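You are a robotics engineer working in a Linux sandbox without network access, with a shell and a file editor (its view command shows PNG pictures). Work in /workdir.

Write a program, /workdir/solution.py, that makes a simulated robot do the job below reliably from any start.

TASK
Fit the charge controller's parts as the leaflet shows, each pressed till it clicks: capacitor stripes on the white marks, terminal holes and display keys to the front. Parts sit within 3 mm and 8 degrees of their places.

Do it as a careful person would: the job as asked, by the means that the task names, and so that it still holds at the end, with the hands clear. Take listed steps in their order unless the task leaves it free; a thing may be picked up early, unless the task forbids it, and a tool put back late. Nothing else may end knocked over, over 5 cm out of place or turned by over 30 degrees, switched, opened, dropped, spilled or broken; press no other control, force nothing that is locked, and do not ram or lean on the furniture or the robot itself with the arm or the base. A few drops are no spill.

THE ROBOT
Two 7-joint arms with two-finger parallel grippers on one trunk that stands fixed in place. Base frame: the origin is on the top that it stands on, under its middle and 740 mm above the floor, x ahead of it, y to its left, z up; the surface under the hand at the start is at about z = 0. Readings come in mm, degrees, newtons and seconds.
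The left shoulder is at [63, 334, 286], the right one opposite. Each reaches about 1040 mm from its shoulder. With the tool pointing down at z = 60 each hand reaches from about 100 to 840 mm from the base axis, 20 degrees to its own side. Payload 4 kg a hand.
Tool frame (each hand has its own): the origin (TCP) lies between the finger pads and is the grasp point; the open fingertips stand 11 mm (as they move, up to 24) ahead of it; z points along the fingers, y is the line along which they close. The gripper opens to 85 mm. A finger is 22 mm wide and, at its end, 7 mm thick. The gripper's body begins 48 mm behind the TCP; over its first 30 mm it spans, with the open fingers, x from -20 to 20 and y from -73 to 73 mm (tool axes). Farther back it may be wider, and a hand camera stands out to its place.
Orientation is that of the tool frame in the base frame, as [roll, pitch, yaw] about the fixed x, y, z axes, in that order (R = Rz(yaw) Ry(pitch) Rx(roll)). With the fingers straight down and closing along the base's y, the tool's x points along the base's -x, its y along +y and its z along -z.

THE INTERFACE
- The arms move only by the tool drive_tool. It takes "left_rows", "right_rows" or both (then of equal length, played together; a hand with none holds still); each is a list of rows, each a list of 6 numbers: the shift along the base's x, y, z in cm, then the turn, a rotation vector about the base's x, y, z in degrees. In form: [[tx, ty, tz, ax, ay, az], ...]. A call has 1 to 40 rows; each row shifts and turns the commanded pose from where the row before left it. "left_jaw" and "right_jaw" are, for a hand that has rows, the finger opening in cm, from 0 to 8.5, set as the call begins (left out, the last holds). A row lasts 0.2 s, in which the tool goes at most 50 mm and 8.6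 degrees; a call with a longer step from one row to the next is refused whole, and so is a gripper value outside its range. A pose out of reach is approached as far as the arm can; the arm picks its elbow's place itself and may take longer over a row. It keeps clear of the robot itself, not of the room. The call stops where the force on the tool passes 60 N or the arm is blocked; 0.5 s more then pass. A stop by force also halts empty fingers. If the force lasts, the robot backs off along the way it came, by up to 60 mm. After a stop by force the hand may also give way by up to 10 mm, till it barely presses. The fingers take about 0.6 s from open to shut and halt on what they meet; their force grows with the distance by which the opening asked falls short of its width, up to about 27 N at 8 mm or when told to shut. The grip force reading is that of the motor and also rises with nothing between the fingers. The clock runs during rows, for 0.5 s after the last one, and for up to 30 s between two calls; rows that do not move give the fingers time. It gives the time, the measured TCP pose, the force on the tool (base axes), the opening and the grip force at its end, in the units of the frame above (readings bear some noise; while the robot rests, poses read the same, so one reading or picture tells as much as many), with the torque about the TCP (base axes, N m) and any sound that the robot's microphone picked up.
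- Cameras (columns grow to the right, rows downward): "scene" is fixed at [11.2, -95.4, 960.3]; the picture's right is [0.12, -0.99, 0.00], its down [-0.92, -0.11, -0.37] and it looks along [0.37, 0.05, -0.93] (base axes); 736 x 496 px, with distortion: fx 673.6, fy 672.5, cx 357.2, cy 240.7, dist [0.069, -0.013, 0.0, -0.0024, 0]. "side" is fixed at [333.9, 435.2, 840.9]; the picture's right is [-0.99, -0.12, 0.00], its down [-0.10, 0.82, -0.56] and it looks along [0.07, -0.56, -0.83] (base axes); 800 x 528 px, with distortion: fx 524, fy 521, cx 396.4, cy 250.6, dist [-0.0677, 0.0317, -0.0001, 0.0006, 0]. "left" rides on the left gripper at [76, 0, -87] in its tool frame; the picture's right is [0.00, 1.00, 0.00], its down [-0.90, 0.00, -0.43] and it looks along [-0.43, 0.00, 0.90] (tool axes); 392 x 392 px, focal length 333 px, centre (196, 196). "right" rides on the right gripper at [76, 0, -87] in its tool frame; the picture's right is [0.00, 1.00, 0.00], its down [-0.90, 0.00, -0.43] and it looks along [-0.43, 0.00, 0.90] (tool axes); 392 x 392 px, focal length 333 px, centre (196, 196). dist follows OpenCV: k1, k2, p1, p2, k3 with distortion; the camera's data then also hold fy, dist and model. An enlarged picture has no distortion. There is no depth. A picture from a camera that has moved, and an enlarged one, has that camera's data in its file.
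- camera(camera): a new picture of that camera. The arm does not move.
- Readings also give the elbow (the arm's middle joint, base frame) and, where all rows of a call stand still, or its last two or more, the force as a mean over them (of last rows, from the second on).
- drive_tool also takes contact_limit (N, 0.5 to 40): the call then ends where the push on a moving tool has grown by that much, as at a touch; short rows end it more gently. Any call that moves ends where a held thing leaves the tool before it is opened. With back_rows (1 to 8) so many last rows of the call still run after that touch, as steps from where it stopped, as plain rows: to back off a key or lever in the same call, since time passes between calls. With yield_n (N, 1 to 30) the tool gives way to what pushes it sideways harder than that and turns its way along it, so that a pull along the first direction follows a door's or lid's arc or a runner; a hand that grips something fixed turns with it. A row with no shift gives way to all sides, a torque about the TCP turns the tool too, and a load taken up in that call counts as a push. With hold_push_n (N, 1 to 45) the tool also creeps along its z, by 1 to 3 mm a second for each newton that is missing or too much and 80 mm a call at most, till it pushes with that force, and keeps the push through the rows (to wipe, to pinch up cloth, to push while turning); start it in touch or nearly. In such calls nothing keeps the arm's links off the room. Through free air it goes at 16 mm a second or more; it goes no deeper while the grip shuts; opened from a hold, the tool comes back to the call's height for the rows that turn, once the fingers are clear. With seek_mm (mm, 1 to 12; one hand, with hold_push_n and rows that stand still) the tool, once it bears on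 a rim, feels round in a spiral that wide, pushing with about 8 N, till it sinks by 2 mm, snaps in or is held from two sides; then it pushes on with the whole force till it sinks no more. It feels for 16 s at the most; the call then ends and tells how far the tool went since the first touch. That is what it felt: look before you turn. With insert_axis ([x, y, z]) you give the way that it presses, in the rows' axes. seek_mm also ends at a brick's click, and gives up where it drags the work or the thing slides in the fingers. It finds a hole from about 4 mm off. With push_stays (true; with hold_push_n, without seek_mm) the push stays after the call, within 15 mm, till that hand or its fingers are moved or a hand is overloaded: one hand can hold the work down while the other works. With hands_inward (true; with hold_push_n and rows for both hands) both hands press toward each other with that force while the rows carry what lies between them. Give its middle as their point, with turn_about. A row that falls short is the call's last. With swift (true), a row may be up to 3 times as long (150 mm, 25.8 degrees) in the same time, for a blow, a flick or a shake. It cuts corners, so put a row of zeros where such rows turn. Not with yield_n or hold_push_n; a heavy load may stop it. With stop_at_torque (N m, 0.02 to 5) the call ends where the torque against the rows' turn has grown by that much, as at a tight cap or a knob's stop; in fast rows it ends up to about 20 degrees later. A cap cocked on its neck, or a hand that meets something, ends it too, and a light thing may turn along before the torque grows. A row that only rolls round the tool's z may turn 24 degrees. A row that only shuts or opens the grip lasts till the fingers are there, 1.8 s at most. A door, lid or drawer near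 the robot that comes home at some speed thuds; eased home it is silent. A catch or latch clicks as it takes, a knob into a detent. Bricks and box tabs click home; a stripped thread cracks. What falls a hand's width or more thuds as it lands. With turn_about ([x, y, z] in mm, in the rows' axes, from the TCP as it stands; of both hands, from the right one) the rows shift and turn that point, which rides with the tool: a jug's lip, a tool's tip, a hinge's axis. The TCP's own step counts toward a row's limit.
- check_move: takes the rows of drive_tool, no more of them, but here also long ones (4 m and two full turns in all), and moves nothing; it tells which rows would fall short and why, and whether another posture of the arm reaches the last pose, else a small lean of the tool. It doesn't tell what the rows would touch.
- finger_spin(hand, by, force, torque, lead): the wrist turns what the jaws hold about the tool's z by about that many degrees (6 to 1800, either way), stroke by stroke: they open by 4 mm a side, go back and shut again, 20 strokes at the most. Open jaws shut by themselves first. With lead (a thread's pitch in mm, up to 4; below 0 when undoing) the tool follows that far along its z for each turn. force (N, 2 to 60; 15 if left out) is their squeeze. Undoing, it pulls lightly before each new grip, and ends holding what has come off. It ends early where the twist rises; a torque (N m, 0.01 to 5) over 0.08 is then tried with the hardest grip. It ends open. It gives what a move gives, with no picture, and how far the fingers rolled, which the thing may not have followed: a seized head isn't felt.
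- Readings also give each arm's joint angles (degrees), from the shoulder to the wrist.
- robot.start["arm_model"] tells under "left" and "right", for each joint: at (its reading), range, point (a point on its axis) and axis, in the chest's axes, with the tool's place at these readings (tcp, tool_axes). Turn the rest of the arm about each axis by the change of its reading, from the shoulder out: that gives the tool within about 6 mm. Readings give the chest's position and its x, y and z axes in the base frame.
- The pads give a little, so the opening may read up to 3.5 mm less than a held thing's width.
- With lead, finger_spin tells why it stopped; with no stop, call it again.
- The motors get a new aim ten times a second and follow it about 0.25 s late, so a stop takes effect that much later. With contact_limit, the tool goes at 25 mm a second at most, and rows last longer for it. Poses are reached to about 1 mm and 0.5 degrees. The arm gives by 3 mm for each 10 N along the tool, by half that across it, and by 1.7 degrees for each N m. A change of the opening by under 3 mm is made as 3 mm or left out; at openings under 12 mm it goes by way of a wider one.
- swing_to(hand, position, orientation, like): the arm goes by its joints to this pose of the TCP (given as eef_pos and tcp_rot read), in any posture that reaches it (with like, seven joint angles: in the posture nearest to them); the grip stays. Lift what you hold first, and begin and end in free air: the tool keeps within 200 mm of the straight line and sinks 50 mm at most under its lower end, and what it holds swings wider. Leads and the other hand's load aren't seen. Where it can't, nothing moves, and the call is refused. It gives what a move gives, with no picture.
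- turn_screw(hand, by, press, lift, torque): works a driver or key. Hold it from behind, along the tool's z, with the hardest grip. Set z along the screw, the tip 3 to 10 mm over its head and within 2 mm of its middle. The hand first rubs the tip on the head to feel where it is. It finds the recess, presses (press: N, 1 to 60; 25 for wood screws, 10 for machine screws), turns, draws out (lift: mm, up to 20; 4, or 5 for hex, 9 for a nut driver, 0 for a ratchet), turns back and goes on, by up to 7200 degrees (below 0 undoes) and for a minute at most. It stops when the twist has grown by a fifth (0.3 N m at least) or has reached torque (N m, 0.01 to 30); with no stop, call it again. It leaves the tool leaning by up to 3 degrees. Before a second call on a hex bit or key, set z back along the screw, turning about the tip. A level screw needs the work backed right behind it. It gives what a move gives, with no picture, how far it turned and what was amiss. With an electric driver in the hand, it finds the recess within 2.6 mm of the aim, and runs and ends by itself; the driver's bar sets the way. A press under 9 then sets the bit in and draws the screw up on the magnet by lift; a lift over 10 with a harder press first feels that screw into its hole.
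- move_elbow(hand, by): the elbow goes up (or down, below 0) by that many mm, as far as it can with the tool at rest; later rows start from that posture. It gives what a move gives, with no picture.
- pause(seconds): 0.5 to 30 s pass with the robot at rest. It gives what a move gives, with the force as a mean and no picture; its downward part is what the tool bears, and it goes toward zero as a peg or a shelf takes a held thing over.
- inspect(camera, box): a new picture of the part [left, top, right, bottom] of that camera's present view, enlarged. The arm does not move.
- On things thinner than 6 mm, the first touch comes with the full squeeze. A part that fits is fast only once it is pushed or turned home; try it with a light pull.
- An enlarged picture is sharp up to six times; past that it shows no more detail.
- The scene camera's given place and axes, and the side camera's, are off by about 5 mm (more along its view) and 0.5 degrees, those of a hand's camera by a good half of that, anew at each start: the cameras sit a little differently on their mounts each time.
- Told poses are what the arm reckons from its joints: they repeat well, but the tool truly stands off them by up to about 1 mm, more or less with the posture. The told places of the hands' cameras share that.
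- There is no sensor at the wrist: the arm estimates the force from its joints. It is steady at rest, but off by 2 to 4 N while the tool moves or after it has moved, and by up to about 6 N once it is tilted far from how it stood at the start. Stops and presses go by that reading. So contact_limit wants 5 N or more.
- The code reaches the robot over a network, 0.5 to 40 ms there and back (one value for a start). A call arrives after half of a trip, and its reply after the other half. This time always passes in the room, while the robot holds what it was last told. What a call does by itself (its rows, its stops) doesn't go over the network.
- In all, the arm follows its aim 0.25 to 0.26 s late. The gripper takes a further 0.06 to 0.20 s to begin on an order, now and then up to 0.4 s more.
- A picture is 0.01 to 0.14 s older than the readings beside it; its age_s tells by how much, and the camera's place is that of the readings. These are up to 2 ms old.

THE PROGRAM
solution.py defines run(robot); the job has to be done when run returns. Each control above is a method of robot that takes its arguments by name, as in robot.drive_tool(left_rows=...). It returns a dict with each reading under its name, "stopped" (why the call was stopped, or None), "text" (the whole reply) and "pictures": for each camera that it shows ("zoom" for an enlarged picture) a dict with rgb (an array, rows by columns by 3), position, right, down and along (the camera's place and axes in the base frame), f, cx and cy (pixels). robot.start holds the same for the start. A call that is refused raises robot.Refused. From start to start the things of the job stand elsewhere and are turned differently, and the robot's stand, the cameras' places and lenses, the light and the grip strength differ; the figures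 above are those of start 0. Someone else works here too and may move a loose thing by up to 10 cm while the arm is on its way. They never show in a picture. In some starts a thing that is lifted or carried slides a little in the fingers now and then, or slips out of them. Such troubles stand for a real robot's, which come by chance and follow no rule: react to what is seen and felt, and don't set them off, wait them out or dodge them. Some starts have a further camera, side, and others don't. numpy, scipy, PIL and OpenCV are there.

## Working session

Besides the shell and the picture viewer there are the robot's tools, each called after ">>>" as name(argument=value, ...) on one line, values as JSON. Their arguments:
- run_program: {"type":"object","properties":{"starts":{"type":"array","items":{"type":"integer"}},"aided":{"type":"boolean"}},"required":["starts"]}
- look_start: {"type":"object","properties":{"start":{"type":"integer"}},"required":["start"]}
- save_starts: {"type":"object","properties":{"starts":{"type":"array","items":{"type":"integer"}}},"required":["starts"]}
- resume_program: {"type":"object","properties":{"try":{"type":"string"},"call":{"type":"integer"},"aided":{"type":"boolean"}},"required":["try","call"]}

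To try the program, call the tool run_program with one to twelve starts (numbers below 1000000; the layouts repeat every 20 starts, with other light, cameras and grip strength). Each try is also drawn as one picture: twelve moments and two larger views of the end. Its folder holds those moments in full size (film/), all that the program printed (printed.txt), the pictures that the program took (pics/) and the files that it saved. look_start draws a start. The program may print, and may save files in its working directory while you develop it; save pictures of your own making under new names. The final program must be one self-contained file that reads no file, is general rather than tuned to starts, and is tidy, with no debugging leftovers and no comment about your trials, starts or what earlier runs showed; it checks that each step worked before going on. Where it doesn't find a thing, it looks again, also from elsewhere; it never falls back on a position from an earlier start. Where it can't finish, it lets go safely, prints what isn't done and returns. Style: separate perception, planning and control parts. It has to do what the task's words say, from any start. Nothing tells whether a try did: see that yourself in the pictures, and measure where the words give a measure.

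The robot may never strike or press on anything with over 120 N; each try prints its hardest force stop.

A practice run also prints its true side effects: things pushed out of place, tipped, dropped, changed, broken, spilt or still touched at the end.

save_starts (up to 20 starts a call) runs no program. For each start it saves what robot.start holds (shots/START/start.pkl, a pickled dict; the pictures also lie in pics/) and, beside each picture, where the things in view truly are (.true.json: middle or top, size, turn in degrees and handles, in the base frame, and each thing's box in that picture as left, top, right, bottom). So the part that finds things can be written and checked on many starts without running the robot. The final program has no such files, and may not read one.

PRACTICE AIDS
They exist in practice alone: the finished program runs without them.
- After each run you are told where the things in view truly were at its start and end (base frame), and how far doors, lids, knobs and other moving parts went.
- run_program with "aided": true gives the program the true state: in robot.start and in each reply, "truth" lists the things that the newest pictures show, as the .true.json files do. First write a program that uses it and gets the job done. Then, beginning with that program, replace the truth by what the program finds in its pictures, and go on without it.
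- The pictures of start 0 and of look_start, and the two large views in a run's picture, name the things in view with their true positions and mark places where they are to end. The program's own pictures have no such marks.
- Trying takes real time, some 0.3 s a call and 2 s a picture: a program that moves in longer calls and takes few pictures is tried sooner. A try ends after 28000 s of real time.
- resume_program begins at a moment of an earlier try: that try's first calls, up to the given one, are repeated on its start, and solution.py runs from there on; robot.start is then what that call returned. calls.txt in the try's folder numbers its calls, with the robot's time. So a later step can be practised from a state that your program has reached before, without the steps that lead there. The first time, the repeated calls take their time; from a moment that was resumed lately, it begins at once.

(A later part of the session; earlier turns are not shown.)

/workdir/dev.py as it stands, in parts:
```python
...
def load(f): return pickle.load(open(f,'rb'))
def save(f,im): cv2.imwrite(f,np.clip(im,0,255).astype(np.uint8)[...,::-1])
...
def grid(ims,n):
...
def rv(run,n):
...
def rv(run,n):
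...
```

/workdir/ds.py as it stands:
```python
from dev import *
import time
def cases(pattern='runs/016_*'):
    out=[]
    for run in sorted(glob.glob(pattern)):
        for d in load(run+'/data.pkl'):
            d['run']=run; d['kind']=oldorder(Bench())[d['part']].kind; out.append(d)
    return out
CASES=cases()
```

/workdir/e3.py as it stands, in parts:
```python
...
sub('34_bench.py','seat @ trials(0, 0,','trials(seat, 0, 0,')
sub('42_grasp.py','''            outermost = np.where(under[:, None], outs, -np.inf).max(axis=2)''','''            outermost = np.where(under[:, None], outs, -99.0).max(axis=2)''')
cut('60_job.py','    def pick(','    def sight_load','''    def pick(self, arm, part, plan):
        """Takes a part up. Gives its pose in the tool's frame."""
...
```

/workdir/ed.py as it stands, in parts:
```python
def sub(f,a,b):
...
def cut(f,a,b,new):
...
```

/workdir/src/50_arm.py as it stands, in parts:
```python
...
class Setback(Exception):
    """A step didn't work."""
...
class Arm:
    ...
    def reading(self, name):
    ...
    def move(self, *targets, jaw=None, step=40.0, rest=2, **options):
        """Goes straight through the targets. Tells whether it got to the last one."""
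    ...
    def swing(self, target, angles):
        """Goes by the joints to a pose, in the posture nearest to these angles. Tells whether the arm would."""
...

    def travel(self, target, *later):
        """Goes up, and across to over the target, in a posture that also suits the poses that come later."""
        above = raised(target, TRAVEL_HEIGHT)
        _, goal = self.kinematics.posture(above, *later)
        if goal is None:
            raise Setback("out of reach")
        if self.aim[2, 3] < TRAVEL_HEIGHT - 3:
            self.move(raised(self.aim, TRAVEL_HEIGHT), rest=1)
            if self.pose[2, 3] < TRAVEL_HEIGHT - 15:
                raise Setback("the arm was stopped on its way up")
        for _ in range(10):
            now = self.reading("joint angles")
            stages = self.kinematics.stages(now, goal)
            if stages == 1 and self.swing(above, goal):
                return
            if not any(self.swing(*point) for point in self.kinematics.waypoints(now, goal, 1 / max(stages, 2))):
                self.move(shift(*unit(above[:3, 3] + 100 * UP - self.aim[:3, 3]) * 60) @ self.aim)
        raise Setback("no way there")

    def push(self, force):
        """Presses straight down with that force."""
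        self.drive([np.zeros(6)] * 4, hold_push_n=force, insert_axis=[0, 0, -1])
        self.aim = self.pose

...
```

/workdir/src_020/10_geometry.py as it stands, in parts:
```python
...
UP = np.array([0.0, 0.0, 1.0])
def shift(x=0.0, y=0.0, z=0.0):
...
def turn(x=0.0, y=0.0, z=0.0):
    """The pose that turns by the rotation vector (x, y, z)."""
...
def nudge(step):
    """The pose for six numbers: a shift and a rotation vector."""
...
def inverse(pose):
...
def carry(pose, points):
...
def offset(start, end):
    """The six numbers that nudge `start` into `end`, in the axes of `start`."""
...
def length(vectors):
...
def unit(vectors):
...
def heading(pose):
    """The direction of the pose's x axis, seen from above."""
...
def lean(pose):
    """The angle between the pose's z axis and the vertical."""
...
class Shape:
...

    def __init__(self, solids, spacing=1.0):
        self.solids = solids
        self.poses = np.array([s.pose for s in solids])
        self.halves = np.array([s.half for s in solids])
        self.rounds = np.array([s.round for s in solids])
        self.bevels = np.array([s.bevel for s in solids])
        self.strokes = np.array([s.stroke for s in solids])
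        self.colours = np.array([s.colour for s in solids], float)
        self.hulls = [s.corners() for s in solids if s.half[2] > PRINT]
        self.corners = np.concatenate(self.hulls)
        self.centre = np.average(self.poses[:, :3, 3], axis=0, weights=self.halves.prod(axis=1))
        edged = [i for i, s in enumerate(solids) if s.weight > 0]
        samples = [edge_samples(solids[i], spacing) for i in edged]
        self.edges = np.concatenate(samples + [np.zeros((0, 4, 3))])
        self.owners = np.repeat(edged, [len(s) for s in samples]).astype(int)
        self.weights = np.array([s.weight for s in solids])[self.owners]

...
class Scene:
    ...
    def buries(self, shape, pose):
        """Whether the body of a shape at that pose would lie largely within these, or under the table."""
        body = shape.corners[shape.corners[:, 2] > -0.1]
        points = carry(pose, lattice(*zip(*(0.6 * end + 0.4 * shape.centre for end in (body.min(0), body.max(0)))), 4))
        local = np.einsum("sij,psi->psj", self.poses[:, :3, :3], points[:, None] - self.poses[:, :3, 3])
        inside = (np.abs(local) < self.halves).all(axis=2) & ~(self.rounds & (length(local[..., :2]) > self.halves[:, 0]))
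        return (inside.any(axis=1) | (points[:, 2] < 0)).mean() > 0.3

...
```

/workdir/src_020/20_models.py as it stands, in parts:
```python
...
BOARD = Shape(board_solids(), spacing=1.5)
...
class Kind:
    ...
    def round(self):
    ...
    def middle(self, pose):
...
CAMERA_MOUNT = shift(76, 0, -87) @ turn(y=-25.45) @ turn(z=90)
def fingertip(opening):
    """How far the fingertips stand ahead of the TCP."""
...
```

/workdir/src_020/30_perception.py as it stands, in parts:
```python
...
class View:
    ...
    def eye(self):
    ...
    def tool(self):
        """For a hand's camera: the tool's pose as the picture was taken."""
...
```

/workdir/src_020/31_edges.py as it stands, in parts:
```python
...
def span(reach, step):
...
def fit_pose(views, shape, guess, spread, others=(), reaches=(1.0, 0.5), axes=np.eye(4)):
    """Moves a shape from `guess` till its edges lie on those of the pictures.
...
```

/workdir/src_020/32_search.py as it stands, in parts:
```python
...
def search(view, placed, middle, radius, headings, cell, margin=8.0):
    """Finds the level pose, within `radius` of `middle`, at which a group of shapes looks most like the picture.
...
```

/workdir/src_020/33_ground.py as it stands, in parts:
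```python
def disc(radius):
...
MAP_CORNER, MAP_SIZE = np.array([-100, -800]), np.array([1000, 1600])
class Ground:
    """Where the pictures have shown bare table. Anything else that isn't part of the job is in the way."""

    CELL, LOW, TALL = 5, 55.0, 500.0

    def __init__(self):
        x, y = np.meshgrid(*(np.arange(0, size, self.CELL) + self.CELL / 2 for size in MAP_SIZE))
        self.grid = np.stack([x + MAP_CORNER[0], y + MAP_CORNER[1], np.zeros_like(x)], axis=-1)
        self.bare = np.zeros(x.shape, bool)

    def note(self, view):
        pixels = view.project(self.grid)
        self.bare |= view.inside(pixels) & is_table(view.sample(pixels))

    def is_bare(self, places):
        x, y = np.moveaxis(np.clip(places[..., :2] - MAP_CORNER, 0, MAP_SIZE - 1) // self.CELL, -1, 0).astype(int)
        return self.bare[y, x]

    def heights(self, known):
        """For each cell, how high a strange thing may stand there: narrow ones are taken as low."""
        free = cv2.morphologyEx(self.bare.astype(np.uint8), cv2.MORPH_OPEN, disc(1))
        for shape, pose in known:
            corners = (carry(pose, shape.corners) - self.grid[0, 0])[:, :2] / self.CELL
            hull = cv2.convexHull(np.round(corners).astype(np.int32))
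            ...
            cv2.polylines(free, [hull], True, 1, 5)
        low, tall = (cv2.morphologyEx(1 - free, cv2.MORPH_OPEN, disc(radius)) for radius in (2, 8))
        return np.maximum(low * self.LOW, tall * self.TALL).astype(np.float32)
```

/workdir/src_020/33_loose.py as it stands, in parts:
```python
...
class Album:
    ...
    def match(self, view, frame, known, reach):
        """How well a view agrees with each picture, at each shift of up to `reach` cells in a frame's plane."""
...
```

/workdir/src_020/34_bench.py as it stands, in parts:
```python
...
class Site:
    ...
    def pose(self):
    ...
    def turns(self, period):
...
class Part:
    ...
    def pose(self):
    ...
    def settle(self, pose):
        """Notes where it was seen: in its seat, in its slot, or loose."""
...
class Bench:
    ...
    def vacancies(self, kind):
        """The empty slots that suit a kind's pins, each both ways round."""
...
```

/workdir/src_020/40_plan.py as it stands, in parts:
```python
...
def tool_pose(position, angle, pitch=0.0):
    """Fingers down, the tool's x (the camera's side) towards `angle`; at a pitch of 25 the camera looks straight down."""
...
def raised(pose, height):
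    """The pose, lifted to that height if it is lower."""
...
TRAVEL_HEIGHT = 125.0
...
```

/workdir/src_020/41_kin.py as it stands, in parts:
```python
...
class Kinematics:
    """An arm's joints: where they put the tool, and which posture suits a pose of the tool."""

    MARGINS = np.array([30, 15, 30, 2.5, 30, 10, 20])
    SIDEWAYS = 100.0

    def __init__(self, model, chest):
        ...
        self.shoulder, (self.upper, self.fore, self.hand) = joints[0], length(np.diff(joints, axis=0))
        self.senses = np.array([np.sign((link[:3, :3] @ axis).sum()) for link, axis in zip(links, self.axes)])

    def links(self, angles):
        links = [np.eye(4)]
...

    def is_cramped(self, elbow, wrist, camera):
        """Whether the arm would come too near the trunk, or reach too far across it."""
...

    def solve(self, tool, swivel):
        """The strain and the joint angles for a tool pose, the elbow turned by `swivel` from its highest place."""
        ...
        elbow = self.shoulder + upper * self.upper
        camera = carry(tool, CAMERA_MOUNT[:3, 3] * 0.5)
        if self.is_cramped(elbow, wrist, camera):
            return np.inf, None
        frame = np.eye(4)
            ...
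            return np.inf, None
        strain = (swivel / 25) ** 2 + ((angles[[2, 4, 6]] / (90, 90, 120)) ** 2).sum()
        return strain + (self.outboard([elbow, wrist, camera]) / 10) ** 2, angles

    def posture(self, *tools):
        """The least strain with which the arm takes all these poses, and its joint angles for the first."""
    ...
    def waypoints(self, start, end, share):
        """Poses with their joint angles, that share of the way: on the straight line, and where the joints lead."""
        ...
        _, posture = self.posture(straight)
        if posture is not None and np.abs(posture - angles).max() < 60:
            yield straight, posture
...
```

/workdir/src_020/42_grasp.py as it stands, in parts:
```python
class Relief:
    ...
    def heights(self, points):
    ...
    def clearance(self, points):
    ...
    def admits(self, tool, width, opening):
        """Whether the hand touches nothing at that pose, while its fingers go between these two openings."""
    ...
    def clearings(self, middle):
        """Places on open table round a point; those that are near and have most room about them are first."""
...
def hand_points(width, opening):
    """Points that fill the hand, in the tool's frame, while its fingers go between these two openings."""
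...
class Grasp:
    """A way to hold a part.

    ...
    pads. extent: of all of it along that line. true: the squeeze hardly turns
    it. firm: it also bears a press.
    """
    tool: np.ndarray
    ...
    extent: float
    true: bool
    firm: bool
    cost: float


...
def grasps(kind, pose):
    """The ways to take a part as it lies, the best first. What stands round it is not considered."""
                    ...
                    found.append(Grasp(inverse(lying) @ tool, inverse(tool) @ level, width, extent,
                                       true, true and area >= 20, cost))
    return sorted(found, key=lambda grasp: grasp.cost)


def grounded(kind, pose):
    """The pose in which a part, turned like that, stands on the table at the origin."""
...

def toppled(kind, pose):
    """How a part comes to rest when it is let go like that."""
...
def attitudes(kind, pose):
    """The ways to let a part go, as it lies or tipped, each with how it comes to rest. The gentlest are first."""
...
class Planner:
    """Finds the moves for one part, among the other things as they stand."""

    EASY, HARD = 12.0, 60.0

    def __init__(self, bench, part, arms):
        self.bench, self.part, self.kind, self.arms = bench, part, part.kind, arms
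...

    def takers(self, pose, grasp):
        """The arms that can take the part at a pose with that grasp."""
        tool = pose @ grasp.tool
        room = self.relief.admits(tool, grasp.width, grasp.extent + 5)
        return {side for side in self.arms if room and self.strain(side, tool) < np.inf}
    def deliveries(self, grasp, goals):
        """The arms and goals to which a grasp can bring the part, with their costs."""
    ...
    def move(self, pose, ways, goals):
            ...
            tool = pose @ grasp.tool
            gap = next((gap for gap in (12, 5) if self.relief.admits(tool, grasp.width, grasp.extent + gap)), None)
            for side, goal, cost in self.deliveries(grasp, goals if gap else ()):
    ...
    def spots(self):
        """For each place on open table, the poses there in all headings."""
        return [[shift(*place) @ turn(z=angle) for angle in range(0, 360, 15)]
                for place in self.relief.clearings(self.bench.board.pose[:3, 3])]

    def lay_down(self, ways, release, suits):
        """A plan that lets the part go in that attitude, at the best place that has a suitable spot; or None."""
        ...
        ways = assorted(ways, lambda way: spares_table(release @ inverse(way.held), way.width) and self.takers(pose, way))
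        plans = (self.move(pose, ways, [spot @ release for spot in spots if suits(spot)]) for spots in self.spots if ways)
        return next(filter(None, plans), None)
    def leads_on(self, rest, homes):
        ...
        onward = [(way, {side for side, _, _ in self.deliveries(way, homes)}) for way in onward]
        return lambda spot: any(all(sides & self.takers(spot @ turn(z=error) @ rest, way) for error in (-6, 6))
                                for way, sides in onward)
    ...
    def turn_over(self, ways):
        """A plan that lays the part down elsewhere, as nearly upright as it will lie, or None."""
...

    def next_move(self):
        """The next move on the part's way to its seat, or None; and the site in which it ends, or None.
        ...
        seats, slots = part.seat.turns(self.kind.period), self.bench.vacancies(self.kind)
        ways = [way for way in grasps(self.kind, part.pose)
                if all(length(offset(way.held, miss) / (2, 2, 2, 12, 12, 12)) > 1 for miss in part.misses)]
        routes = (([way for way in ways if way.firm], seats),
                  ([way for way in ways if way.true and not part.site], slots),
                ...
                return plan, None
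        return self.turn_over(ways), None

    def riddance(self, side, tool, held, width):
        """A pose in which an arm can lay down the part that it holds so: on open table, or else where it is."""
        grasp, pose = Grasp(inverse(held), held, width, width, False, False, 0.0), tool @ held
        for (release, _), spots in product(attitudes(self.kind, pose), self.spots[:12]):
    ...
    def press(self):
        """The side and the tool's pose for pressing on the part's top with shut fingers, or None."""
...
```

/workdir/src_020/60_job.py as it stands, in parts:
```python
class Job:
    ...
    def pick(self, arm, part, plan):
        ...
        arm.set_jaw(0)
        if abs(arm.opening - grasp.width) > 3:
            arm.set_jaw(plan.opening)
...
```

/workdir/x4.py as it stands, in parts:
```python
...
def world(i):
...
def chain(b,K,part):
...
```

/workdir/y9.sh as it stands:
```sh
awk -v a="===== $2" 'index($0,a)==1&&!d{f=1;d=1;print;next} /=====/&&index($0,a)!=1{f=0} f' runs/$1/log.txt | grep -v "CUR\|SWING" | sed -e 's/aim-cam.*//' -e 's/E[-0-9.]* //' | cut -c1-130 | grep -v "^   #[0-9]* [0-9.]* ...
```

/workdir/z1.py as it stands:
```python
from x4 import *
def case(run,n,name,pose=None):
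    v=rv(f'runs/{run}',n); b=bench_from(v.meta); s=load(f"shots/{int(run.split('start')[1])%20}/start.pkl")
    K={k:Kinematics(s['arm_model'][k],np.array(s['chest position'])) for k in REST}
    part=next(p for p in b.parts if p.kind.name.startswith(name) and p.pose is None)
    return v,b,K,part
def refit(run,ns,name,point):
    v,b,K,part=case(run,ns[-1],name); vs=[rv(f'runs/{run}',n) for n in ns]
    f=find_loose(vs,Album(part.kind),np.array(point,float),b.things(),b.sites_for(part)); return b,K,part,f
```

```bash
cd /workdir && python - <<'E'
from ed import *
sub('10_geometry.py','(points[:, 2] < 0)).mean()','(points[:, 2] < -2)).mean()')
# cramped
cut('41_kin.py','    def is_cramped','    def solve','''    def is_cramped(self, elbow, wrist, tool):
        """Whether the arm would come too near the trunk or its own shoulder, or reach too far across the trunk."""
        hand = carry(tool, [CAMERA_MOUNT[:3, 3] * 0.5, CAMERA_MOUNT[:3, 3], (0, 0, 0), (0, 0, -100)])
        ahead, out = (np.array([elbow, wrist, hand[0]])[:, :2] * (1, np.sign(self.shoulder[1]))).T
        return (out[0] < 15 or out[1] < -240 or ((ahead[1:] < (140, 130)) & (out[1:] < 200)).any() or
                length(hand - self.shoulder).min() < self.SHOULDER_ROOM)

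''')
sub('41_kin.py','''        camera = carry(tool, CAMERA_MOUNT[:3, 3] * 0.5)
        if self.is_cramped(elbow, wrist, camera):''','''        if self.is_cramped(elbow, wrist, tool):''')
sub('41_kin.py','''        strain = (swivel / 25) ** 2 + ((angles[[2, 4, 6]] / (90, 90, 120)) ** 2).sum()
''','''        if any(np.abs(angles - other).max() < 10 for other in self.barred):
            return np.inf, None
        camera = carry(tool, CAMERA_MOUNT[:3, 3] * 0.5)
        strain = (swivel / 25) ** 2 + ((angles[[2, 4, 6]] / (90, 90, 120)) ** 2).sum()
''')
sub('41_kin.py','''    SIDEWAYS = 100.0
''','''    SIDEWAYS, SHOULDER_ROOM = 100.0, 168.0
''')
sub('41_kin.py','''"""An arm's joints: where they put the tool, and which posture suits a pose of the tool."""''','''"""An arm's joints: where they put the tool, and which posture suits a pose of the tool.

    Postures to which the robot has found no way are barred.
    """''')
sub('41_kin.py','''for link, axis in zip(links, self.axes)])
''','''for link, axis in zip(links, self.axes)])
        self.barred = []
''')
sub('41_kin.py','''        if posture is not None and np.abs(posture - angles).max() < 60:''','''        if posture is not None and length(posture - angles) < min(0.6 * length(start - angles), 90):''')
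# leaflet slope
cut('33_ground.py','    CELL, LOW, TALL','    def __init__','''    CELL, LOW, SLOPE = 5, 55.0, 2.0

''')
sub('33_ground.py','''narrow ones are taken as low."""''','''narrow ones are taken as low, wide ones to lean back."""''')
sub('33_ground.py','''        low, tall = (cv2.morphologyEx(1 - free, cv2.MORPH_OPEN, disc(radius)) for radius in (2, 8))
        return np.maximum(low * self.LOW, tall * self.TALL).astype(np.float32)''','''        low, wide = (cv2.morphologyEx(1 - free, cv2.MORPH_OPEN, disc(radius)) for radius in (2, 8))
        ahead = self.grid[..., 0] - MAP_CORNER[0]
        depth = ahead - np.maximum.accumulate(ahead * (1 - wide), axis=1)
        return (low * self.LOW + depth * self.SLOPE).astype(np.float32)''')
sub('42_grasp.py','true, true and area >= 20, cost))','true, true and area >= 20 and abs(centres[0, 0]) < 5, cost))')
sub('42_grasp.py','for gap in (12, 5) if','for gap in (12, 5, 2.5) if')
E
cat x4.py >/dev/null; export OMP_NUM_THREADS=1 OPENBLAS_NUM_THREADS=1; python z3.py | grep -v "^[0-9.]* \(True\|False\)" | head -1; time python x4.py
```

```text
[ 0.   -4.5   6.35] 9.02994195474721
0 red fu t88 z22: 0>-2T 60>-30B 7s            1 green  t179 z7: 50>-25T 60>-30B 34s         2 blue t t1 z27: 0>-0B 0s                     
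3 ring c t89 z13: 60>-30B 1s                  4 heat s t0 z43: 0>-0B 1s                     5 heat s t90 z12: -10>-10T -25>65B 21s        
6 capaci t90 z21: -0>0T 60>-30S 0>-0B 11s     7 capaci t90 z21: 15>15T 60>-30B 6s           8 capaci t11 z19: 5>-6S 0>-0B 5s              
9 red fu t87 z14: 15>18T 60>-30B 2s           10 buzzer t92 z5: 15>19T 65>-25S -5>-5B 5s    11 grey t t178 z6: -30>60T! 0>0T 60>-30S -10>-10B 46s
12 blue t t0 z26: -10>-10B 0s                 13 ring c t107 z24: -10>7T -30>60B 8s         14 capaci t179 z15: -30>45T -30>60B 101s      
16 yellow t87 z33: 0>-3T 65>-25S 0>-0B 2s     17 green  t92 z10: 0>2T 60>-30B 7s            18 grey t t90 z22: 0>-0T 60>-30B 10s          
19 menu k t2 z18: 0>-0B 2s                    20 relay t90 z6: -0>0T 65>-25B 9s             21 heat s t90 z8: 65>-25B 9s                  
22 heat s t101 z13: -5>6T -30>60S 0>0B 14s    23 capaci t89 z8: -15>-4T 60>-30B 7s          24 yellow t87 z14: -0>3T 65>-25S -0>-0B 2s    
25 green  t1 z54: 0>0B 0s                     26 blue t t1 z14: 0>-1B 0s                    27 relay t109 z17: 15>-4T -30>60B 10s         
28 relay t147 z17: 30>-30T 60>-30B 16s        29 ring c t89 z24: -30>59S -0>-0B 2s          30 heat s t180 z12: -25>65T -30>60B 29s       
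31 capaci t90 z8: 0>0T 60>-30S -0>0B 11s      32 capaci t90 z8: 5>5T 60>-30B 6s             33 buzzer t37 z19: -0>37S 0>0B 2s             
34 displa t180 z3: -10>65T! 0>0T 70>-28S -5>-5B 16s35 green  t1 z27: -0>0B 0s                    36 blue t t0 z69: -0>-1B 0s                   
37 relay t90 z18: 0>-0T 60>-30S -0>-0B 7s     38 capaci t90 z9: -30>60B 3s                  39 capaci t90 z21: -0>-0T 60>-30B 7s          
40 capaci t89 z9: -5>-5T 60>-30S 0>-0B 12s    41 red fu t91 z13: -10>-9T 65>-25S -20>-20B 2s42 yellow t91 z3: 0>1T 65>-25S -20>-20B 2s    
43 buzzer t90 z6: -20>-25T 65>-25S -10>-10B 6s44 displa t23 z21: -10>13B 0s                 45 grey t t89 z7: -0>-1T 60>-30S -0>-0B 7s    
46 menu k t1 z18: -0>-0B 2s                   47 relay t91 z37: 0>-1T 65>-25B 7s            48 ring c t89 z24: -0>-1T -25>65B 8s          
49 heat s t0 z24: 0>-0B 1s                    50 heat s t163 z14: -25>50T! -0>-0T 60>-30B 90s51 capaci t179 z15: 45>-30T -30>60S -0>-0B 98s
52 capaci t91 z21: 10>9T 60>-30B 7s           53 red fu t91 z2: NONE 9s                     54 buzzer t132 z7: 5>65T! 35>35T 65>-25S 0>-0B 15s
55 displa t8 z9: -5>3B 0s                     56 grey t t1 z27: -0>-1B 0s                   57 menu k t1 z7: -5>-6B 2s                    
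58 relay t90 z38: -0>-0T 60>-30S -0>0B 8s     59 relay t90 z36: 0>-0T 65>-25B 8s            60 ring c t93 z6: -15>-18T 65>-32S 0>-0B 4s   
61 heat s t0 z24: 0>0B 1s                     62 heat s t91 z8: -10>-11T 60>-30S -20>-20B 12s63 capaci t90 z39: -0>-0T -30>60S -0>-0B 11s  
64 yellow t91 z32: 65>-26S -20>-20B 1s        65 buzzer t90 z6: 5>5T 65>-25S -10>-10B 5s    66 green  t89 z6: -5>-6T 60>-30S 0>-0B 6s     
67 grey t t91 z40: 0>1T 60>-30B 9s            68 menu k t91 z7: -10>-11T 65>-25B 9s         69 relay t90 z18: -0>-0T 65>-25B 6s           
70 heat s t166 z15: -20>55T -30>60B 26s       71 capaci t90 z8: 0>-0T 60>-30B 7s            72 capaci t106 z12: -15>1T -30>60S -0>0B 10s  
73 red fu t95 z14: 5>4T 60>-30B 2s            74 buzzer t179 z34: -10>65T -0>0T 65>-25S -20>-20B 69s75 displa t168 z6: -15>45T 0>0T 70>-28B 21s   
76 grey t t1 z27: 0>-1B 0s                    77 blue t t1 z15: 0>0B 0s                     78 menu k t1 z6: -0>-1B 2s                    
79 relay t90 z7: -0>0T 60>-30S 0>-0B 8s       80 ring c t98 z39: -5>-3T 65>-32S 0>-0B 2s    81 heat s t1 z24: -0>1B 1s                    
82 heat s t90 z23: -0>0T -30>60B 19s          83 capaci t91 z9: -10>-11T 60>-30S -0>-0B 12s 84 red fu t180 z5: 60>-30T 60>-30B 10s        
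85 yellow t91 z2: 0>-1T! 65>-25S 0>0B 12s     86 buzzer t92 z5: -15>-13T 65>-25S -15>-15B 6s87 displa t19 z9: NONE 18s                    
88 green  t1 z54: -0>-1B 0s                   89 blue t t92 z36: -5>-3T -5>-5T -5>-5T -5>-5T -5>-5T -5>-5T -5>-5T LOOP 33s90 menu k t1 z18: -15>-15B 3s                 
91 relay t23 z26: 15>-8S 0>0B 3s              92 ring c t66 z41: NONE 25s                   93 capaci t90 z9: 0>0T 60>-30S 0>-0B 10s      
94 capaci t91 z9: -30>61S 0>0B 4s             95 capaci t90 z7: 0>0T 60>-30B 7s             
real	9m5.993s
user	17m40.883s
sys	0m1.056s
```

```bash
cd /workdir && python - <<'E'
from x4 import *
ims=[]
for i in (53,87,89,92):
    d=CASES[i]
    for n in d['close'][:2]:
        v=rv(d['run'],n); ims.append(cv2.resize(np.clip(v.rgb*1.2,0,255),(400,400),interpolation=cv2.INTER_CUBIC))
    b,K,part=world(i); P=Planner(b,part,K); W=grasps(part.kind,part.pose)
    cl=np.array([P.relief.clearance(carry(part.pose@w.tool,hand_points(round(w.width),round(w.extent+2.5)))) for w in W])
    print(i,part.kind.middle(part.pose),len(W),(cl>0.3).sum(),cl.max() if len(W) else None,sum(bool(P.takers(part.pose,w)) for w in W))
save('pics/a.png',grid(ims,4))
E
```

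```text
53 [263.04 -52.6    1.59] 564 2 2.1506655658460403 0
87 [ 327.87 -193.33    9.29] 3066 0 -20.99375320034303 0
89 [316.52 -72.53  35.95] 3470 1517 10.681337745333366 1356
92 [ 305.28 -105.85   40.5 ] 2966 0 0.06038868964324706 0
```

View /workdir/pics/a.png

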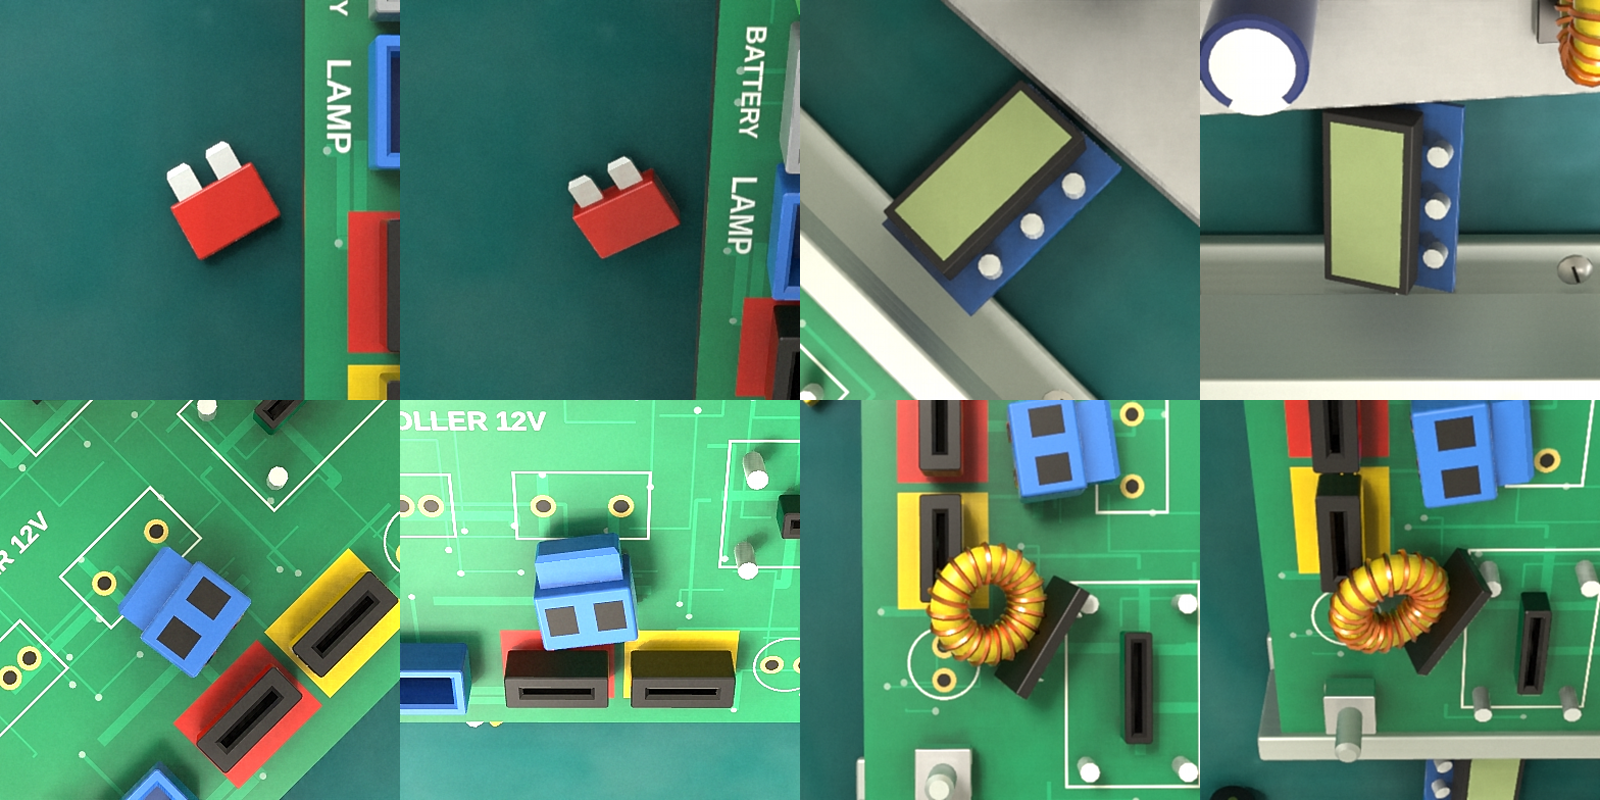

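```bash
cd /workdir && python - <<'E'
from ed import *
sub('42_grasp.py','''    it. firm: it also bears a press.
    """''','''    it. firm: it also bears a press. slack: how far the width may turn out otherwise.
    """''')
sub('42_grasp.py','''    true: bool
    firm: bool
    cost: float
''','''    true: bool = False
    firm: bool = False
    cost: float = 0.0
    slack: float = 3.0
''')
sub('42_grasp.py','Grasp(inverse(held), held, width, width, False, False, 0.0)','Grasp(inverse(held), held, width, width)')
sub('42_grasp.py','''def grounded(kind, pose):''','''def pinches(kind, pose):
    """Rough ways to take a part across any of its sides, only to bring it into the open. The best are first."""
    points, centre = carry(pose, np.r_[kind.shape.corners, kind.shape.edges[:, 0]]), carry(pose, kind.shape.centre)
    found = []
    for angle, pitch, along, rise in product(range(0, 360, 15), (0, -15, 15, 30, 45), span(12, 4), (1.2, 3.5, 7, 11)):
        height = points[:, 2].min() + rise + 11 * abs(np.sin(np.radians(pitch)))
        tips = tool_pose((*centre[:2], height), angle) @ shift(x=along) @ turn(y=pitch)
        local = carry(inverse(tips), points)
        under = local[(np.abs(local[:, 0]) < 11) & (local[:, 2] < -1.5)]
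        if len(under) > 10 and np.ptp(under[:, 1]) > 4:
            ends = under[[under[:, 1].argmin(), under[:, 1].argmax()]]
            width = ends[1, 1] - ends[0, 1]
            tool = inverse(pose) @ tips @ shift(0, ends[:, 1].mean(), -fingertip(width))
            extent = 2 * np.abs(carry(inverse(tool), kind.shape.corners)[:, 1]).max()
            cost = width / 2 + rise + (pitch / 15) ** 2 + (along / 4) ** 2
            found.append(Grasp(tool, inverse(tool), width, extent, cost=cost, slack=max(0.5 * width, 3.0)))
    return sorted(found, key=lambda grasp: grasp.cost)


def grounded(kind, pose):''')
sub('42_grasp.py','''    def takers(self, pose, grasp):
        """The arms that can take the part at a pose with that grasp."""
        tool = pose @ grasp.tool
        room = self.relief.admits(tool, grasp.width, grasp.extent + 5)''','''    def takers(self, pose, grasp, gap=GAPS[-1]):
        """The arms that can take the part at a pose with that grasp, opening so much wider than it is."""
        tool = pose @ grasp.tool
        room = self.relief.admits(tool, grasp.width, grasp.extent + gap)''')
sub('42_grasp.py','for gap in (12, 5, 2.5) if','for gap in self.GAPS if')
sub('42_grasp.py','''    EASY, HARD = 12.0, 60.0
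''','''    EASY, HARD = 12.0, 60.0
    GAPS = 12.0, 5.0, 2.5
''')
sub('42_grasp.py','self.takers(spot @ turn(z=error) @ rest, way)','self.takers(spot @ turn(z=error) @ rest, way, 5)')
sub('42_grasp.py','''        return self.turn_over(ways), None
''','''        return self.turn_over(ways) or self.free(), None
''')
sub('42_grasp.py','''    def next_move(self):''','''    def free(self):
        """A plan that gets the part out of a tight place as it lies, or None."""
        pose = self.part.pose
        return self.lay_down(self.untried(pinches(self.kind, pose)), grounded(self.kind, pose), lambda spot: True)

    def untried(self, ways):
        """The grasps that are not like one that has failed."""
        return [way for way in ways
                if all(length(offset(way.held, miss) / (2, 2, 2, 12, 12, 12)) > 1 for miss in self.part.misses)]

    def next_move(self):''')
cut('42_grasp.py','        ways = [way for way in grasps(self.kind, part.pose)\n','        routes = ','''        ways = self.untried(grasps(self.kind, part.pose))
''')
sub('60_job.py','if abs(arm.opening - grasp.width) > 3:','if abs(arm.opening - grasp.width) > grasp.slack:')
E
export OMP_NUM_THREADS=1 OPENBLAS_NUM_THREADS=1; python x4.py 53 87 92; echo; cat > z5.py <<'E'
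from z1 import *
for run,n,name in (('020_start73',184,'display'),('020_start69',2171,'ring')):
    v,b,K,part=case(run,n,name); part.settle(load(f'pose_{run}.pkl')); print(chain(b,K,part))
b,K,part=world(89); P=Planner(b,part,K); t=part.seat.pose
for w in grasps(part.kind,t)[:300:40]:
    tool=t@w.tool; pts=carry(tool,hand_points(round(w.width),round(w.width+5))); j=(pts[:,2]-P.relief.heights(pts)).argmin(); print(P.relief.clearance(pts),pts[j])
E
python z5.py
```

```text
53 red fu t91 z2: -5>-5T 60>-30B 2s           87 displa t19 z9: -15>-15T 5>-19B 20s         92 ring c t66 z41: -15>-15T 5>5T 65>-32S 0>-0B 31s

displa t27 z39: -15>-15T -20>4B 20s
ring c t94 z5: -15>-15T 0>-0T 65>-32S 0>0B 27s
2.9932078088619676 [300.48 -41.88  42.68]
3.2328863686145226 [287.51 -22.39  42.92]
3.47074136419846 [300.47 -44.76  43.16]
2.993210201444711 [287.51 -21.48  42.68]
2.993212043458996 [287.48 -40.94  42.68]
2.993212043458996 [287.47 -43.94  42.68]
-6.679937940670797 [300.52 -16.68  46.6 ]
-10.597362155733023 [287.52 -18.48  42.68]
```

```bash
cd /workdir && cat > z6.py <<'E'
from z1 import *
b,K,part=world(89)
for k in range(3):
    P=Planner(b,part,K); plan,st=P.next_move(); print('limit',P.limit,part.kind.middle(plan.goal),heading(plan.goal),lean(plan.goal),plan.cost)
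    rest=toppled(part.kind,plan.goal); print(' rest',heading(rest),lean(rest))
    part.site,part.loose=None,shift(*part.kind.middle(plan.goal)[:2])@rest
    P=Planner(b,part,K); W=grasps(part.kind,part.pose); homes=[s.pose for s in part.seat.turns(360)+b.vacancies(part.kind)]
    for lim in (12,60):
        P.limit=lim
        on=[w for w in W if w.true and any(P.deliveries(w,homes))]; print(' ',lim,len(on),[(w.firm,round(w.cost),P.takers(part.pose,w),[d[0] for d in P.deliveries(w,homes)]) for w in on[:3]])
E
OMP_NUM_THREADS=1 python z6.py
```

```text
limit 12.0 [ 154.12 -113.71    6.51] -52.17400965286657 89.99496765839203 9.5452798084843
 rest -52.2095103074887 90.04058159017757
  12 40 [(np.True_, 39, set(), ['left', 'left', 'left']), (np.True_, 42, set(), ['left', 'left', 'left']), (np.True_, 42, set(), ['left', 'left', 'left'])]
  60 40 [(np.True_, 39, set(), ['left', 'right', 'left', 'right', 'left', 'right']), (np.True_, 42, set(), ['left', 'right', 'left', 'right', 'left', 'right']), (np.True_, 42, set(), ['left', 'right', 'right', 'left', 'right', 'left', 'right'])]
limit 12.0 [ 154.12 -113.71    6.51] -52.245671853259196 90.04200344412847 8.354684023339399
 rest -52.2822527552341 90.03914951093093
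  12 40 [(np.True_, 39, set(), ['left', 'left', 'left']), (np.True_, 42, set(), ['left', 'left', 'left']), (np.True_, 42, set(), ['left', 'left', 'left'])]
  60 40 [(np.True_, 39, set(), ['left', 'right', 'left', 'right', 'left', 'right']), (np.True_, 42, set(), ['left', 'right', 'left', 'right', 'left', 'right']), (np.True_, 42, set(), ['left', 'right', 'right', 'left', 'right', 'left', 'right'])]
limit 12.0 [ 154.12 -113.71    6.51] -52.245748785049834 90.04177507148448 8.355114959348594
 rest -52.2104528098745 90.04276159779181
  12 40 [(np.True_, 39, set(), ['left', 'left', 'left']), (np.True_, 42, set(), ['left', 'left', 'left']), (np.True_, 42, set(), ['left', 'left', 'left'])]
  60 40 [(np.True_, 39, set(), ['left', 'right', 'left', 'right', 'left', 'right']), (np.True_, 42, set(), ['left', 'right', 'left', 'right', 'left', 'right']), (np.True_, 42, set(), ['left', 'right', 'right', 'left', 'right', 'left', 'right'])]
```

```bash
cd /workdir && python - <<'E'
from ed import *
sub('42_grasp.py','''        """For each place on open table, the poses there in all headings."""
        return [[shift(*place) @ turn(z=angle) for angle in range(0, 360, 15)]
                for place in self.relief.clearings(self.bench.board.pose[:3, 3])]''','''        """For each place on open table, but that where the part lies, the poses there in all headings."""
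        here = self.part.last if self.part.pose is None else self.part.pose[:3, 3]
        return [[shift(*place) @ turn(z=angle) for angle in range(0, 360, 15)]
                for place in self.relief.clearings(self.bench.board.pose[:3, 3]) if length(place - here) > 35]''')
sub('42_grasp.py','for error in (-6, 6))','for error in (0, -7, 7))')
sub('42_grasp.py','''        pose = self.part.pose
        plans = (self.lay_down(ways, release, lambda spot: length((spot - pose)[:3, 3]) > 50)
                 for release, _ in sorted(attitudes(self.kind, pose), key=lambda pair: lean(pair[1]) // 40))
        return next(filter(None, plans), None)''','''        pairs = sorted(attitudes(self.kind, self.part.pose), key=lambda pair: lean(pair[1]) // 40)
        return next(filter(None, (self.lay_down(ways, release) for release, _ in pairs)), None)''')
sub('42_grasp.py','grounded(self.kind, pose), lambda spot: True)','grounded(self.kind, pose))')
sub('42_grasp.py','def lay_down(self, ways, release, suits):','def lay_down(self, ways, release, suits=None):')
sub('42_grasp.py','[spot @ release for spot in spots if suits(spot)]','[spot @ release for spot in spots if not suits or suits(spot)]')
cut('50_arm.py','    def travel(self','    def push(','''    def rise(self):
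        """Goes straight up to where nothing is in the way."""
        if self.aim[2, 3] < TRAVEL_HEIGHT - 3:
            self.move(raised(self.aim, TRAVEL_HEIGHT), rest=1)
            if self.pose[2, 3] < TRAVEL_HEIGHT - 15:
                raise Setback("the arm was stopped on its way up")

    def cross(self, target, goal):
        """Swings to a pose and posture, in stages where the way is long. Tells whether it got there."""
        for _ in range(8):
            now = self.reading("joint angles")
            stages = self.kinematics.stages(now, goal)
            if stages == 1 and self.swing(target, goal):
                return True
            if not any(self.swing(*point) for point in self.kinematics.waypoints(now, goal, 1 / max(stages, 2))):
                self.move(shift(*unit(target[:3, 3] + 100 * UP - self.aim[:3, 3]) * 60) @ self.aim)
        return False

    def travel(self, target, *later):
        """Goes up, and across to over the target, in a posture that also suits the poses that come later."""
        above = raised(target, TRAVEL_HEIGHT)
        for _ in range(2):
            _, goal = self.kinematics.posture(above, *later)
            if goal is None:
                break
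            self.rise()
            if self.cross(above, goal):
                return
            self.kinematics.barred.append(goal)
        raise Setback("the arm finds no way there")

''')
E
sed -n '/    def sight(self/,/    def review/p' src/60_job.py | head -0; bash y9.sh 020_start71 red | cut -c1-330 | head -16; grep "^cal" runs/020*/log.txt | cut -c1-150
```

```text
===== red fuse plan board right 30.00 30.01 5.00 17.01 [295.5 -63.87 37.65] #33   above [-2.5 -0.57 -0.21 0. 0. -0.04] 0.98 #36   at [-0.16 -0.12 0.07 -0. 0. 0.37] 0.89 
close [ 0.19 -0.28 0.08] #43   held 0.77 0.77 0.80 0.80 [ 2.67 0.01 -1.43 -0.05 -2.3 -0. ] hand [-0. 0. -0.2 -0. -0. -0. ] 0.77 touch [-0.5 -0.13 8.37] rim 8.40 rim 8.19 
close [ 0.19 0.18 -0.1] #50   held 0.79 0.79 0.73 0.90 [ 2.58 0.03 -1.82 -0.01 2.17 0. ] hand [ 0. 0.01 0.05 -0. 0. -0. ] 0.79 touch [-0.23 0.11 8.31] rim 8.25 rim 8.16 
close [ 0.07 -0.2 0.05] #57   held 0.79 0.79 0.81 0.84 [ 2.72 0.06 -1.87 -0.14 1.81 -0.02] hand [ 0. 0.02 0.02 -0. 0. -0.01] 0.79 touch [ 0.72 -0.15 8.09] rim 8.02 rim 8.13 
close [-0.22 0.23 0.25] #64   held 0.67 0.67 0.82 0.83 [ 2.33 0.05 -1.72 -0.12 2.16 -0.01] hand [ 0. 0.02 0.01 -0. 0. -0.01] 0.67 touch [-1.56 -0.19 7.9] rim 7.51 rim 6.71 
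close [ 0.07 0.01 -0.1] #71   held 0.70 0.70 0.76 0.78 [ 2.82 0.04 -1.84 -0.05 1.34 0. ] hand [ 0. 0.02 0.03 -0. 0. -0. ] 0.70 touch [-1.02 1.19 7.7] rim 7.72 rim 7.63 
close [-0.18 0.07 -0.36] #78   held 0.69 0.69 0.73 0.78 [ 2.91 0.04 -1.96 -0.05 1.49 0. ] hand [ 0. 0.01 0.01 -0. 0. -0. ] 0.69 touch [-0.55 -0.76 8.17] rim 8.20 rim 8.02 
close [ 0.31 0.09 0.04] #85   held 0.70 0.70 0.81 0.82 [ 2.87 0.02 -1.82 -0.05 0.96 -0. ] hand [ 0. 0.01 0.03 -0. 0. -0. ] 0.70 touch [-0.03 -0.09 7.98] rim 8.00 rim 7.92 rim 6.50 
close [-0.04 -0.12 0.12] #93   held 0.76 0.74 0.75 0.79 [ 2.99 -0.02 -0.36 -0.16 -4.49 0.01] hand [ 0. -0. 0.63 -0. 0. 0. ] 0.76 touch [ 0.87 -0.5 7.48] rim 7.49 rim 7.50 
close [-0.04 0.1 0.27] #100   held 0.78 0.78 0.78 0.83 [ 2.9 -0.01 -1.07 -0.15 -3.85 0.01] hand [ 0. 0. 0. -0.01 -0. 0. ] 0.78 touch [-1.99 -0.47 6.71] rim 6.64 rim 6.64 
close [-0.18 -0.1 -0.37] #107   held 0.75 0.75 0.76 0.78 [ 3. -0. -0.98 -0.07 -4.91 -0.01] hand [ 0. 0.01 -0.01 -0. 0. -0. ] 0.75 touch [2.07 0.55 7.58] rim 7.51 rim 7.43 
close [ 0.23 -0.08 0.08] #114   held 0.82 0.82 0.87 0.85 [ 2.54 0.01 -0.92 -0.06 -3.52 0. ] hand [-0. 0.01 0.07 -0. -0. -0. ] 0.82 touch [-1.82 -0.43 7.05] rim 6.98 rim 6.91 TROUBLit does not go in laid 0.04 fixture right tray [ 0.55 -0.17 0.02 -0. 0. -0.03] 0.79 fixture board [ 0.48 -1.75 2.38 -0.03 0.05 0.14] 0.93 fixture left
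close [-0.41 1.25 -2.6] #240   held 0.58 0.57 0.61 0.67 [ 0.01 -1.23 -0.81 -3.36 0.41 0.01] hand [ 0.01 0. -0.47 -0. 0.01 0. ] 0.58 touch [-0.36 0.66 5.8] rim 5.83 rim 5.51 
close [ 0.29 0.15 0.07] #247   held 0.49 0.54 0.68 0.79 [ 0.03 -1.94 0.22 -9.69 0.24 0.08] hand [ 0.01 -0. 0.26 0. 0.01 0. ] 0.49 touch [-0.07 0.72 6.37] rim 4.26 push 15 2.46 False push 19 -0.13 False push 23 -5.50 False #259   seated [-0.01 -0.16 0.08 0.01 -0. -0. ] 0.28 TROUBLit does not stand in its seat fixture board [ 0.21
runs/020_start68/log.txt:cal left [ 0.81  0.44 -0.44  0.27  0.19 -0.03] [335.47 -58.08  29.39] -89.75 0.93
runs/020_start68/log.txt:cal right [-3.01  0.71  0.04 -0.14 -0.   -0.01] [336.13 -57.88  29.58] -89.88 0.94
runs/020_start69/log.txt:cal left [ 0.69  0.29 -1.38 -0.16  0.11 -0.03] [337.64 -57.21  29.82] -89.52 0.92
runs/020_start69/log.txt:cal right [ 1.49  0.14  1.02 -0.07  0.07 -0.15] [337.41 -57.93  29.31] -90.02 0.90
runs/020_start70/log.txt:cal left [-0.03  4.35 -5.81 -0.1  -0.06 -0.1 ] [335.6  -58.37  29.91] -89.97 0.95
runs/020_start70/log.txt:cal right [-0.8   1.12  4.74  0.07  0.2   0.16] [336.84 -57.14  29.23] -90.03 0.93
runs/020_start71/log.txt:cal left [-3.36 -1.61 -4.14 -0.42  0.17  0.  ] [335.97 -57.83  30.01] -89.85 0.92
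runs/020_start71/log.txt:cal right [ 0.34 -2.52  4.31  0.54 -0.07  0.06] [337.5  -57.11  27.65] -90.05 0.94
runs/020_start72/log.txt:cal left [-0.57  1.7  -5.25 -0.02  0.08  0.08] [338.13 -58.97  30.26] -89.94 0.95
runs/020_start72/log.txt:cal right [-1.22  0.99  4.95 -0.21  0.09 -0.11] [337.25 -59.25  29.32] -89.99 0.92
runs/020_start73/log.txt:cal left [-1.81 -0.42 -4.38  0.23 -0.01  0.05] [336.93 -57.47  30.32] -89.95 0.95
runs/020_start73/log.txt:cal right [-0.44 -0.44 -0.78  0.21  0.03 -0.1 ] [337.95 -58.13  29.31] -89.98 0.92
runs/020_start74/log.txt:cal left [-2.43  2.25 -3.7  -0.32  0.01  0.08] [337.48 -58.46  29.7 ] -89.94 0.93
runs/020_start74/log.txt:cal right [ 0.36 -1.54 -3.53  0.08 -0.17 -0.25] [337.52 -59.37  29.19] -89.90 0.94
runs/020_start75/log.txt:cal left [-1.67  0.29  3.24  0.    0.01 -0.22] [335.84 -58.22  29.87] -90.03 0.94
runs/020_start75/log.txt:cal right [-0.16  2.47 -1.1  -0.33 -0.05  0.03] [336.24 -57.87  29.53] -89.73 0.93
runs/020_start76/log.txt:cal left [-2.06  1.66 -2.72 -0.04  0.25  0.05] [335.97 -57.3   29.89] -89.96 0.94
runs/020_start76/log.txt:cal right [ 1.18 -0.26  4.66  0.23 -0.14 -0.2 ] [337.29 -57.09  28.9 ] -89.90 0.94
runs/020_start77/log.txt:cal left [ 1.49  0.66  4.79  0.05 -0.22 -0.26] [338.23 -56.83  29.62] -90.02 0.90
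runs/020_start77/log.txt:cal right [ 1.17 -4.91 -0.67  0.06  0.16  0.04] [338.05 -58.92  29.06] -90.03 0.91
```

```bash
cd /workdir && cat > z7.py <<'E'
from dev import *
import re
def cal_views(run):
    out={}; ns=[]
    for l in open(run+'/log.txt'):
        m=re.match(r'\s+#(\d+) inspect',l)
        if m: ns.append(int(m.group(1)))
        if l.startswith('cal'): out[l.split()[1]]=[rv(run,n) for n in ns[-5:]]
        if len(out)==2: return out
def fits_of(views,board):
    fits=[]
    for view in views:
        _, guess = search(view, [(BOARD, np.eye(4))], board[:3, 3], 20.0, heading(board) + np.arange(-3, 3.1, 1.5), 1.5)
        fits.append(fit_pose([view], BOARD, guess, (8, 8, 8, 1, 1, 2), reaches=(3.0, 2.0, 1.0, 0.5)))
    return fits
def one(run):
    V=cal_views(run); return run,{s:[(v.told,inverse(v.pose)@f.pose,f.support) for v,f in zip(V[s],fits_of(V[s],shift(337,-58,30)@turn(z=-90)))] for s in V}
if __name__=='__main__':
    from multiprocessing import Pool
    cv2.setNumThreads(1)
    with Pool(2) as P: R=dict(P.map(one,sorted(glob.glob('runs/019_*')+glob.glob('runs/020_*')+glob.glob('runs/017_*'))))
    pickle.dump(R,open('cals.pkl','wb'))
E
export OMP_NUM_THREADS=1 OPENBLAS_NUM_THREADS=1; time python z7.py; cat > z8.py <<'E'
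from dev import *
R=load('cals.pkl')
def solve(D,pr=(3,3,5,.3,.3,.3,20,20,.7,.05,.05,5),sg=(.25,.25,.25,.12,.12,.05),fs=2.0):
    s0=D[0][0]@D[0][1]; start=shift(*s0[:2,3],30)@turn(z=heading(s0))
    def mis(x,raw=False):
        c,p=nudge(x[:6]),start@nudge(x[6:]); r=[offset(p,t@c@b) for t,b,_ in D]
        return np.array(r) if raw else np.concatenate([x/pr]+[q/sg for q in r])
    x=least_squares(mis,np.zeros(12),loss='soft_l1',f_scale=fs).x; return x,mis(x,True)
if __name__=='__main__':
    for run in ('runs/020_start71','runs/020_start76'):
        x,r=solve(R[run]['right']); print(x); print(np.c_[r,[d[2] for d in R[run]['right']]])
    for s in ('left','right'):
        X=np.array([solve(R[k][s])[0] for k in R]); print(s,X.mean(0),X.std(0)); print(np.sort(X[:,8]))
        rr=np.array([solve(R[k][s])[1] for k in R]); print(rr.mean(0)); print(rr.std(0).mean(0))
E
python z8.py
```

```text
[ 0.34 -2.52  4.31  0.54 -0.07  0.06  5.13 -0.18 -2.35  0.   -0.   -0.1 ]
[[-0.2   0.16  0.11 -0.07 -0.    0.05  0.95]
 [ 0.24 -0.09 -0.28  0.05 -0.11 -0.01  0.95]
 [-0.01 -0.15 -0.06 -0.1   0.07 -0.01  0.94]
 [-0.15  0.13  0.06  0.09  0.02  0.01  0.95]
 [ 0.13 -0.05 -0.01  0.03 -0.   -0.04  0.95]]
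[ 1.18 -0.26  4.66  0.23 -0.14 -0.2   1.38 -0.53 -1.1  -0.01  0.05  0.18]
[[-0.13 -0.04 -0.26 -0.02  0.17  0.02  0.95]
 [ 0.1  -0.1  -0.04 -0.03 -0.07  0.03  0.95]
 [-0.1   0.19  0.15 -0.05  0.03 -0.06  0.94]
 [-0.05  0.11 -0.03  0.02  0.14  0.01  0.96]
 [ 0.19 -0.16  0.05  0.01  0.02 -0.    0.96]]
left [-0.78  0.81 -0.8  -0.01  0.04 -0.05 -0.84  0.64 -0.15 -0.02  0.01  0.06] [1.4  1.63 4.01 0.16 0.14 0.13 1.73 1.49 0.21 0.03 0.04 0.13]
[-0.61 -0.41 -0.39 -0.38 -0.35 -0.3  -0.3  -0.3  -0.27 -0.23 -0.18 -0.18 -0.16 -0.14 -0.13 -0.11 -0.11 -0.11 -0.09 -0.04  0.01  0.06  0.08  0.2   0.26  0.32]
[[-0.02 -0.02 -0.    0.    0.   -0.  ]
 [ 0.01  0.03 -0.02 -0.01 -0.05  0.01]
 [ 0.01  0.   -0.04 -0.09  0.04  0.  ]
 [-0.02  0.03 -0.    0.02 -0.01  0.  ]
 [ 0.02 -0.03  0.04 -0.02  0.05 -0.  ]]
[0.09 0.12 0.15 0.07 0.06 0.02]
right [-0.48 -0.22  0.42  0.04 -0.01 -0.05  0.53  0.5  -0.83 -0.02  0.02  0.05] [1.4  1.72 3.64 0.17 0.15 0.11 2.11 1.49 0.44 0.03 0.03 0.12]
[-2.35 -1.46 -1.44 -1.19 -1.15 -1.13 -1.1  -0.94 -0.84 -0.82 -0.81 -0.79 -0.77 -0.69 -0.69 -0.68 -0.65 -0.65 -0.63 -0.62 -0.58 -0.51 -0.47 -0.42 -0.19 -0.1 ]
[[-0.14  0.01  0.04 -0.02  0.05  0.01]
 [ 0.1  -0.   -0.1  -0.01 -0.07  0.  ]
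 [ 0.03  0.   -0.07 -0.08  0.02 -0.02]
 [-0.06 -0.   -0.    0.02  0.01  0.01]
 [ 0.07 -0.01  0.04 -0.02  0.08  0.  ]]
[0.1  0.14 0.14 0.06 0.06 0.02]
real	1m9.467s
user	1m48.694s
sys	0m15.004s
```

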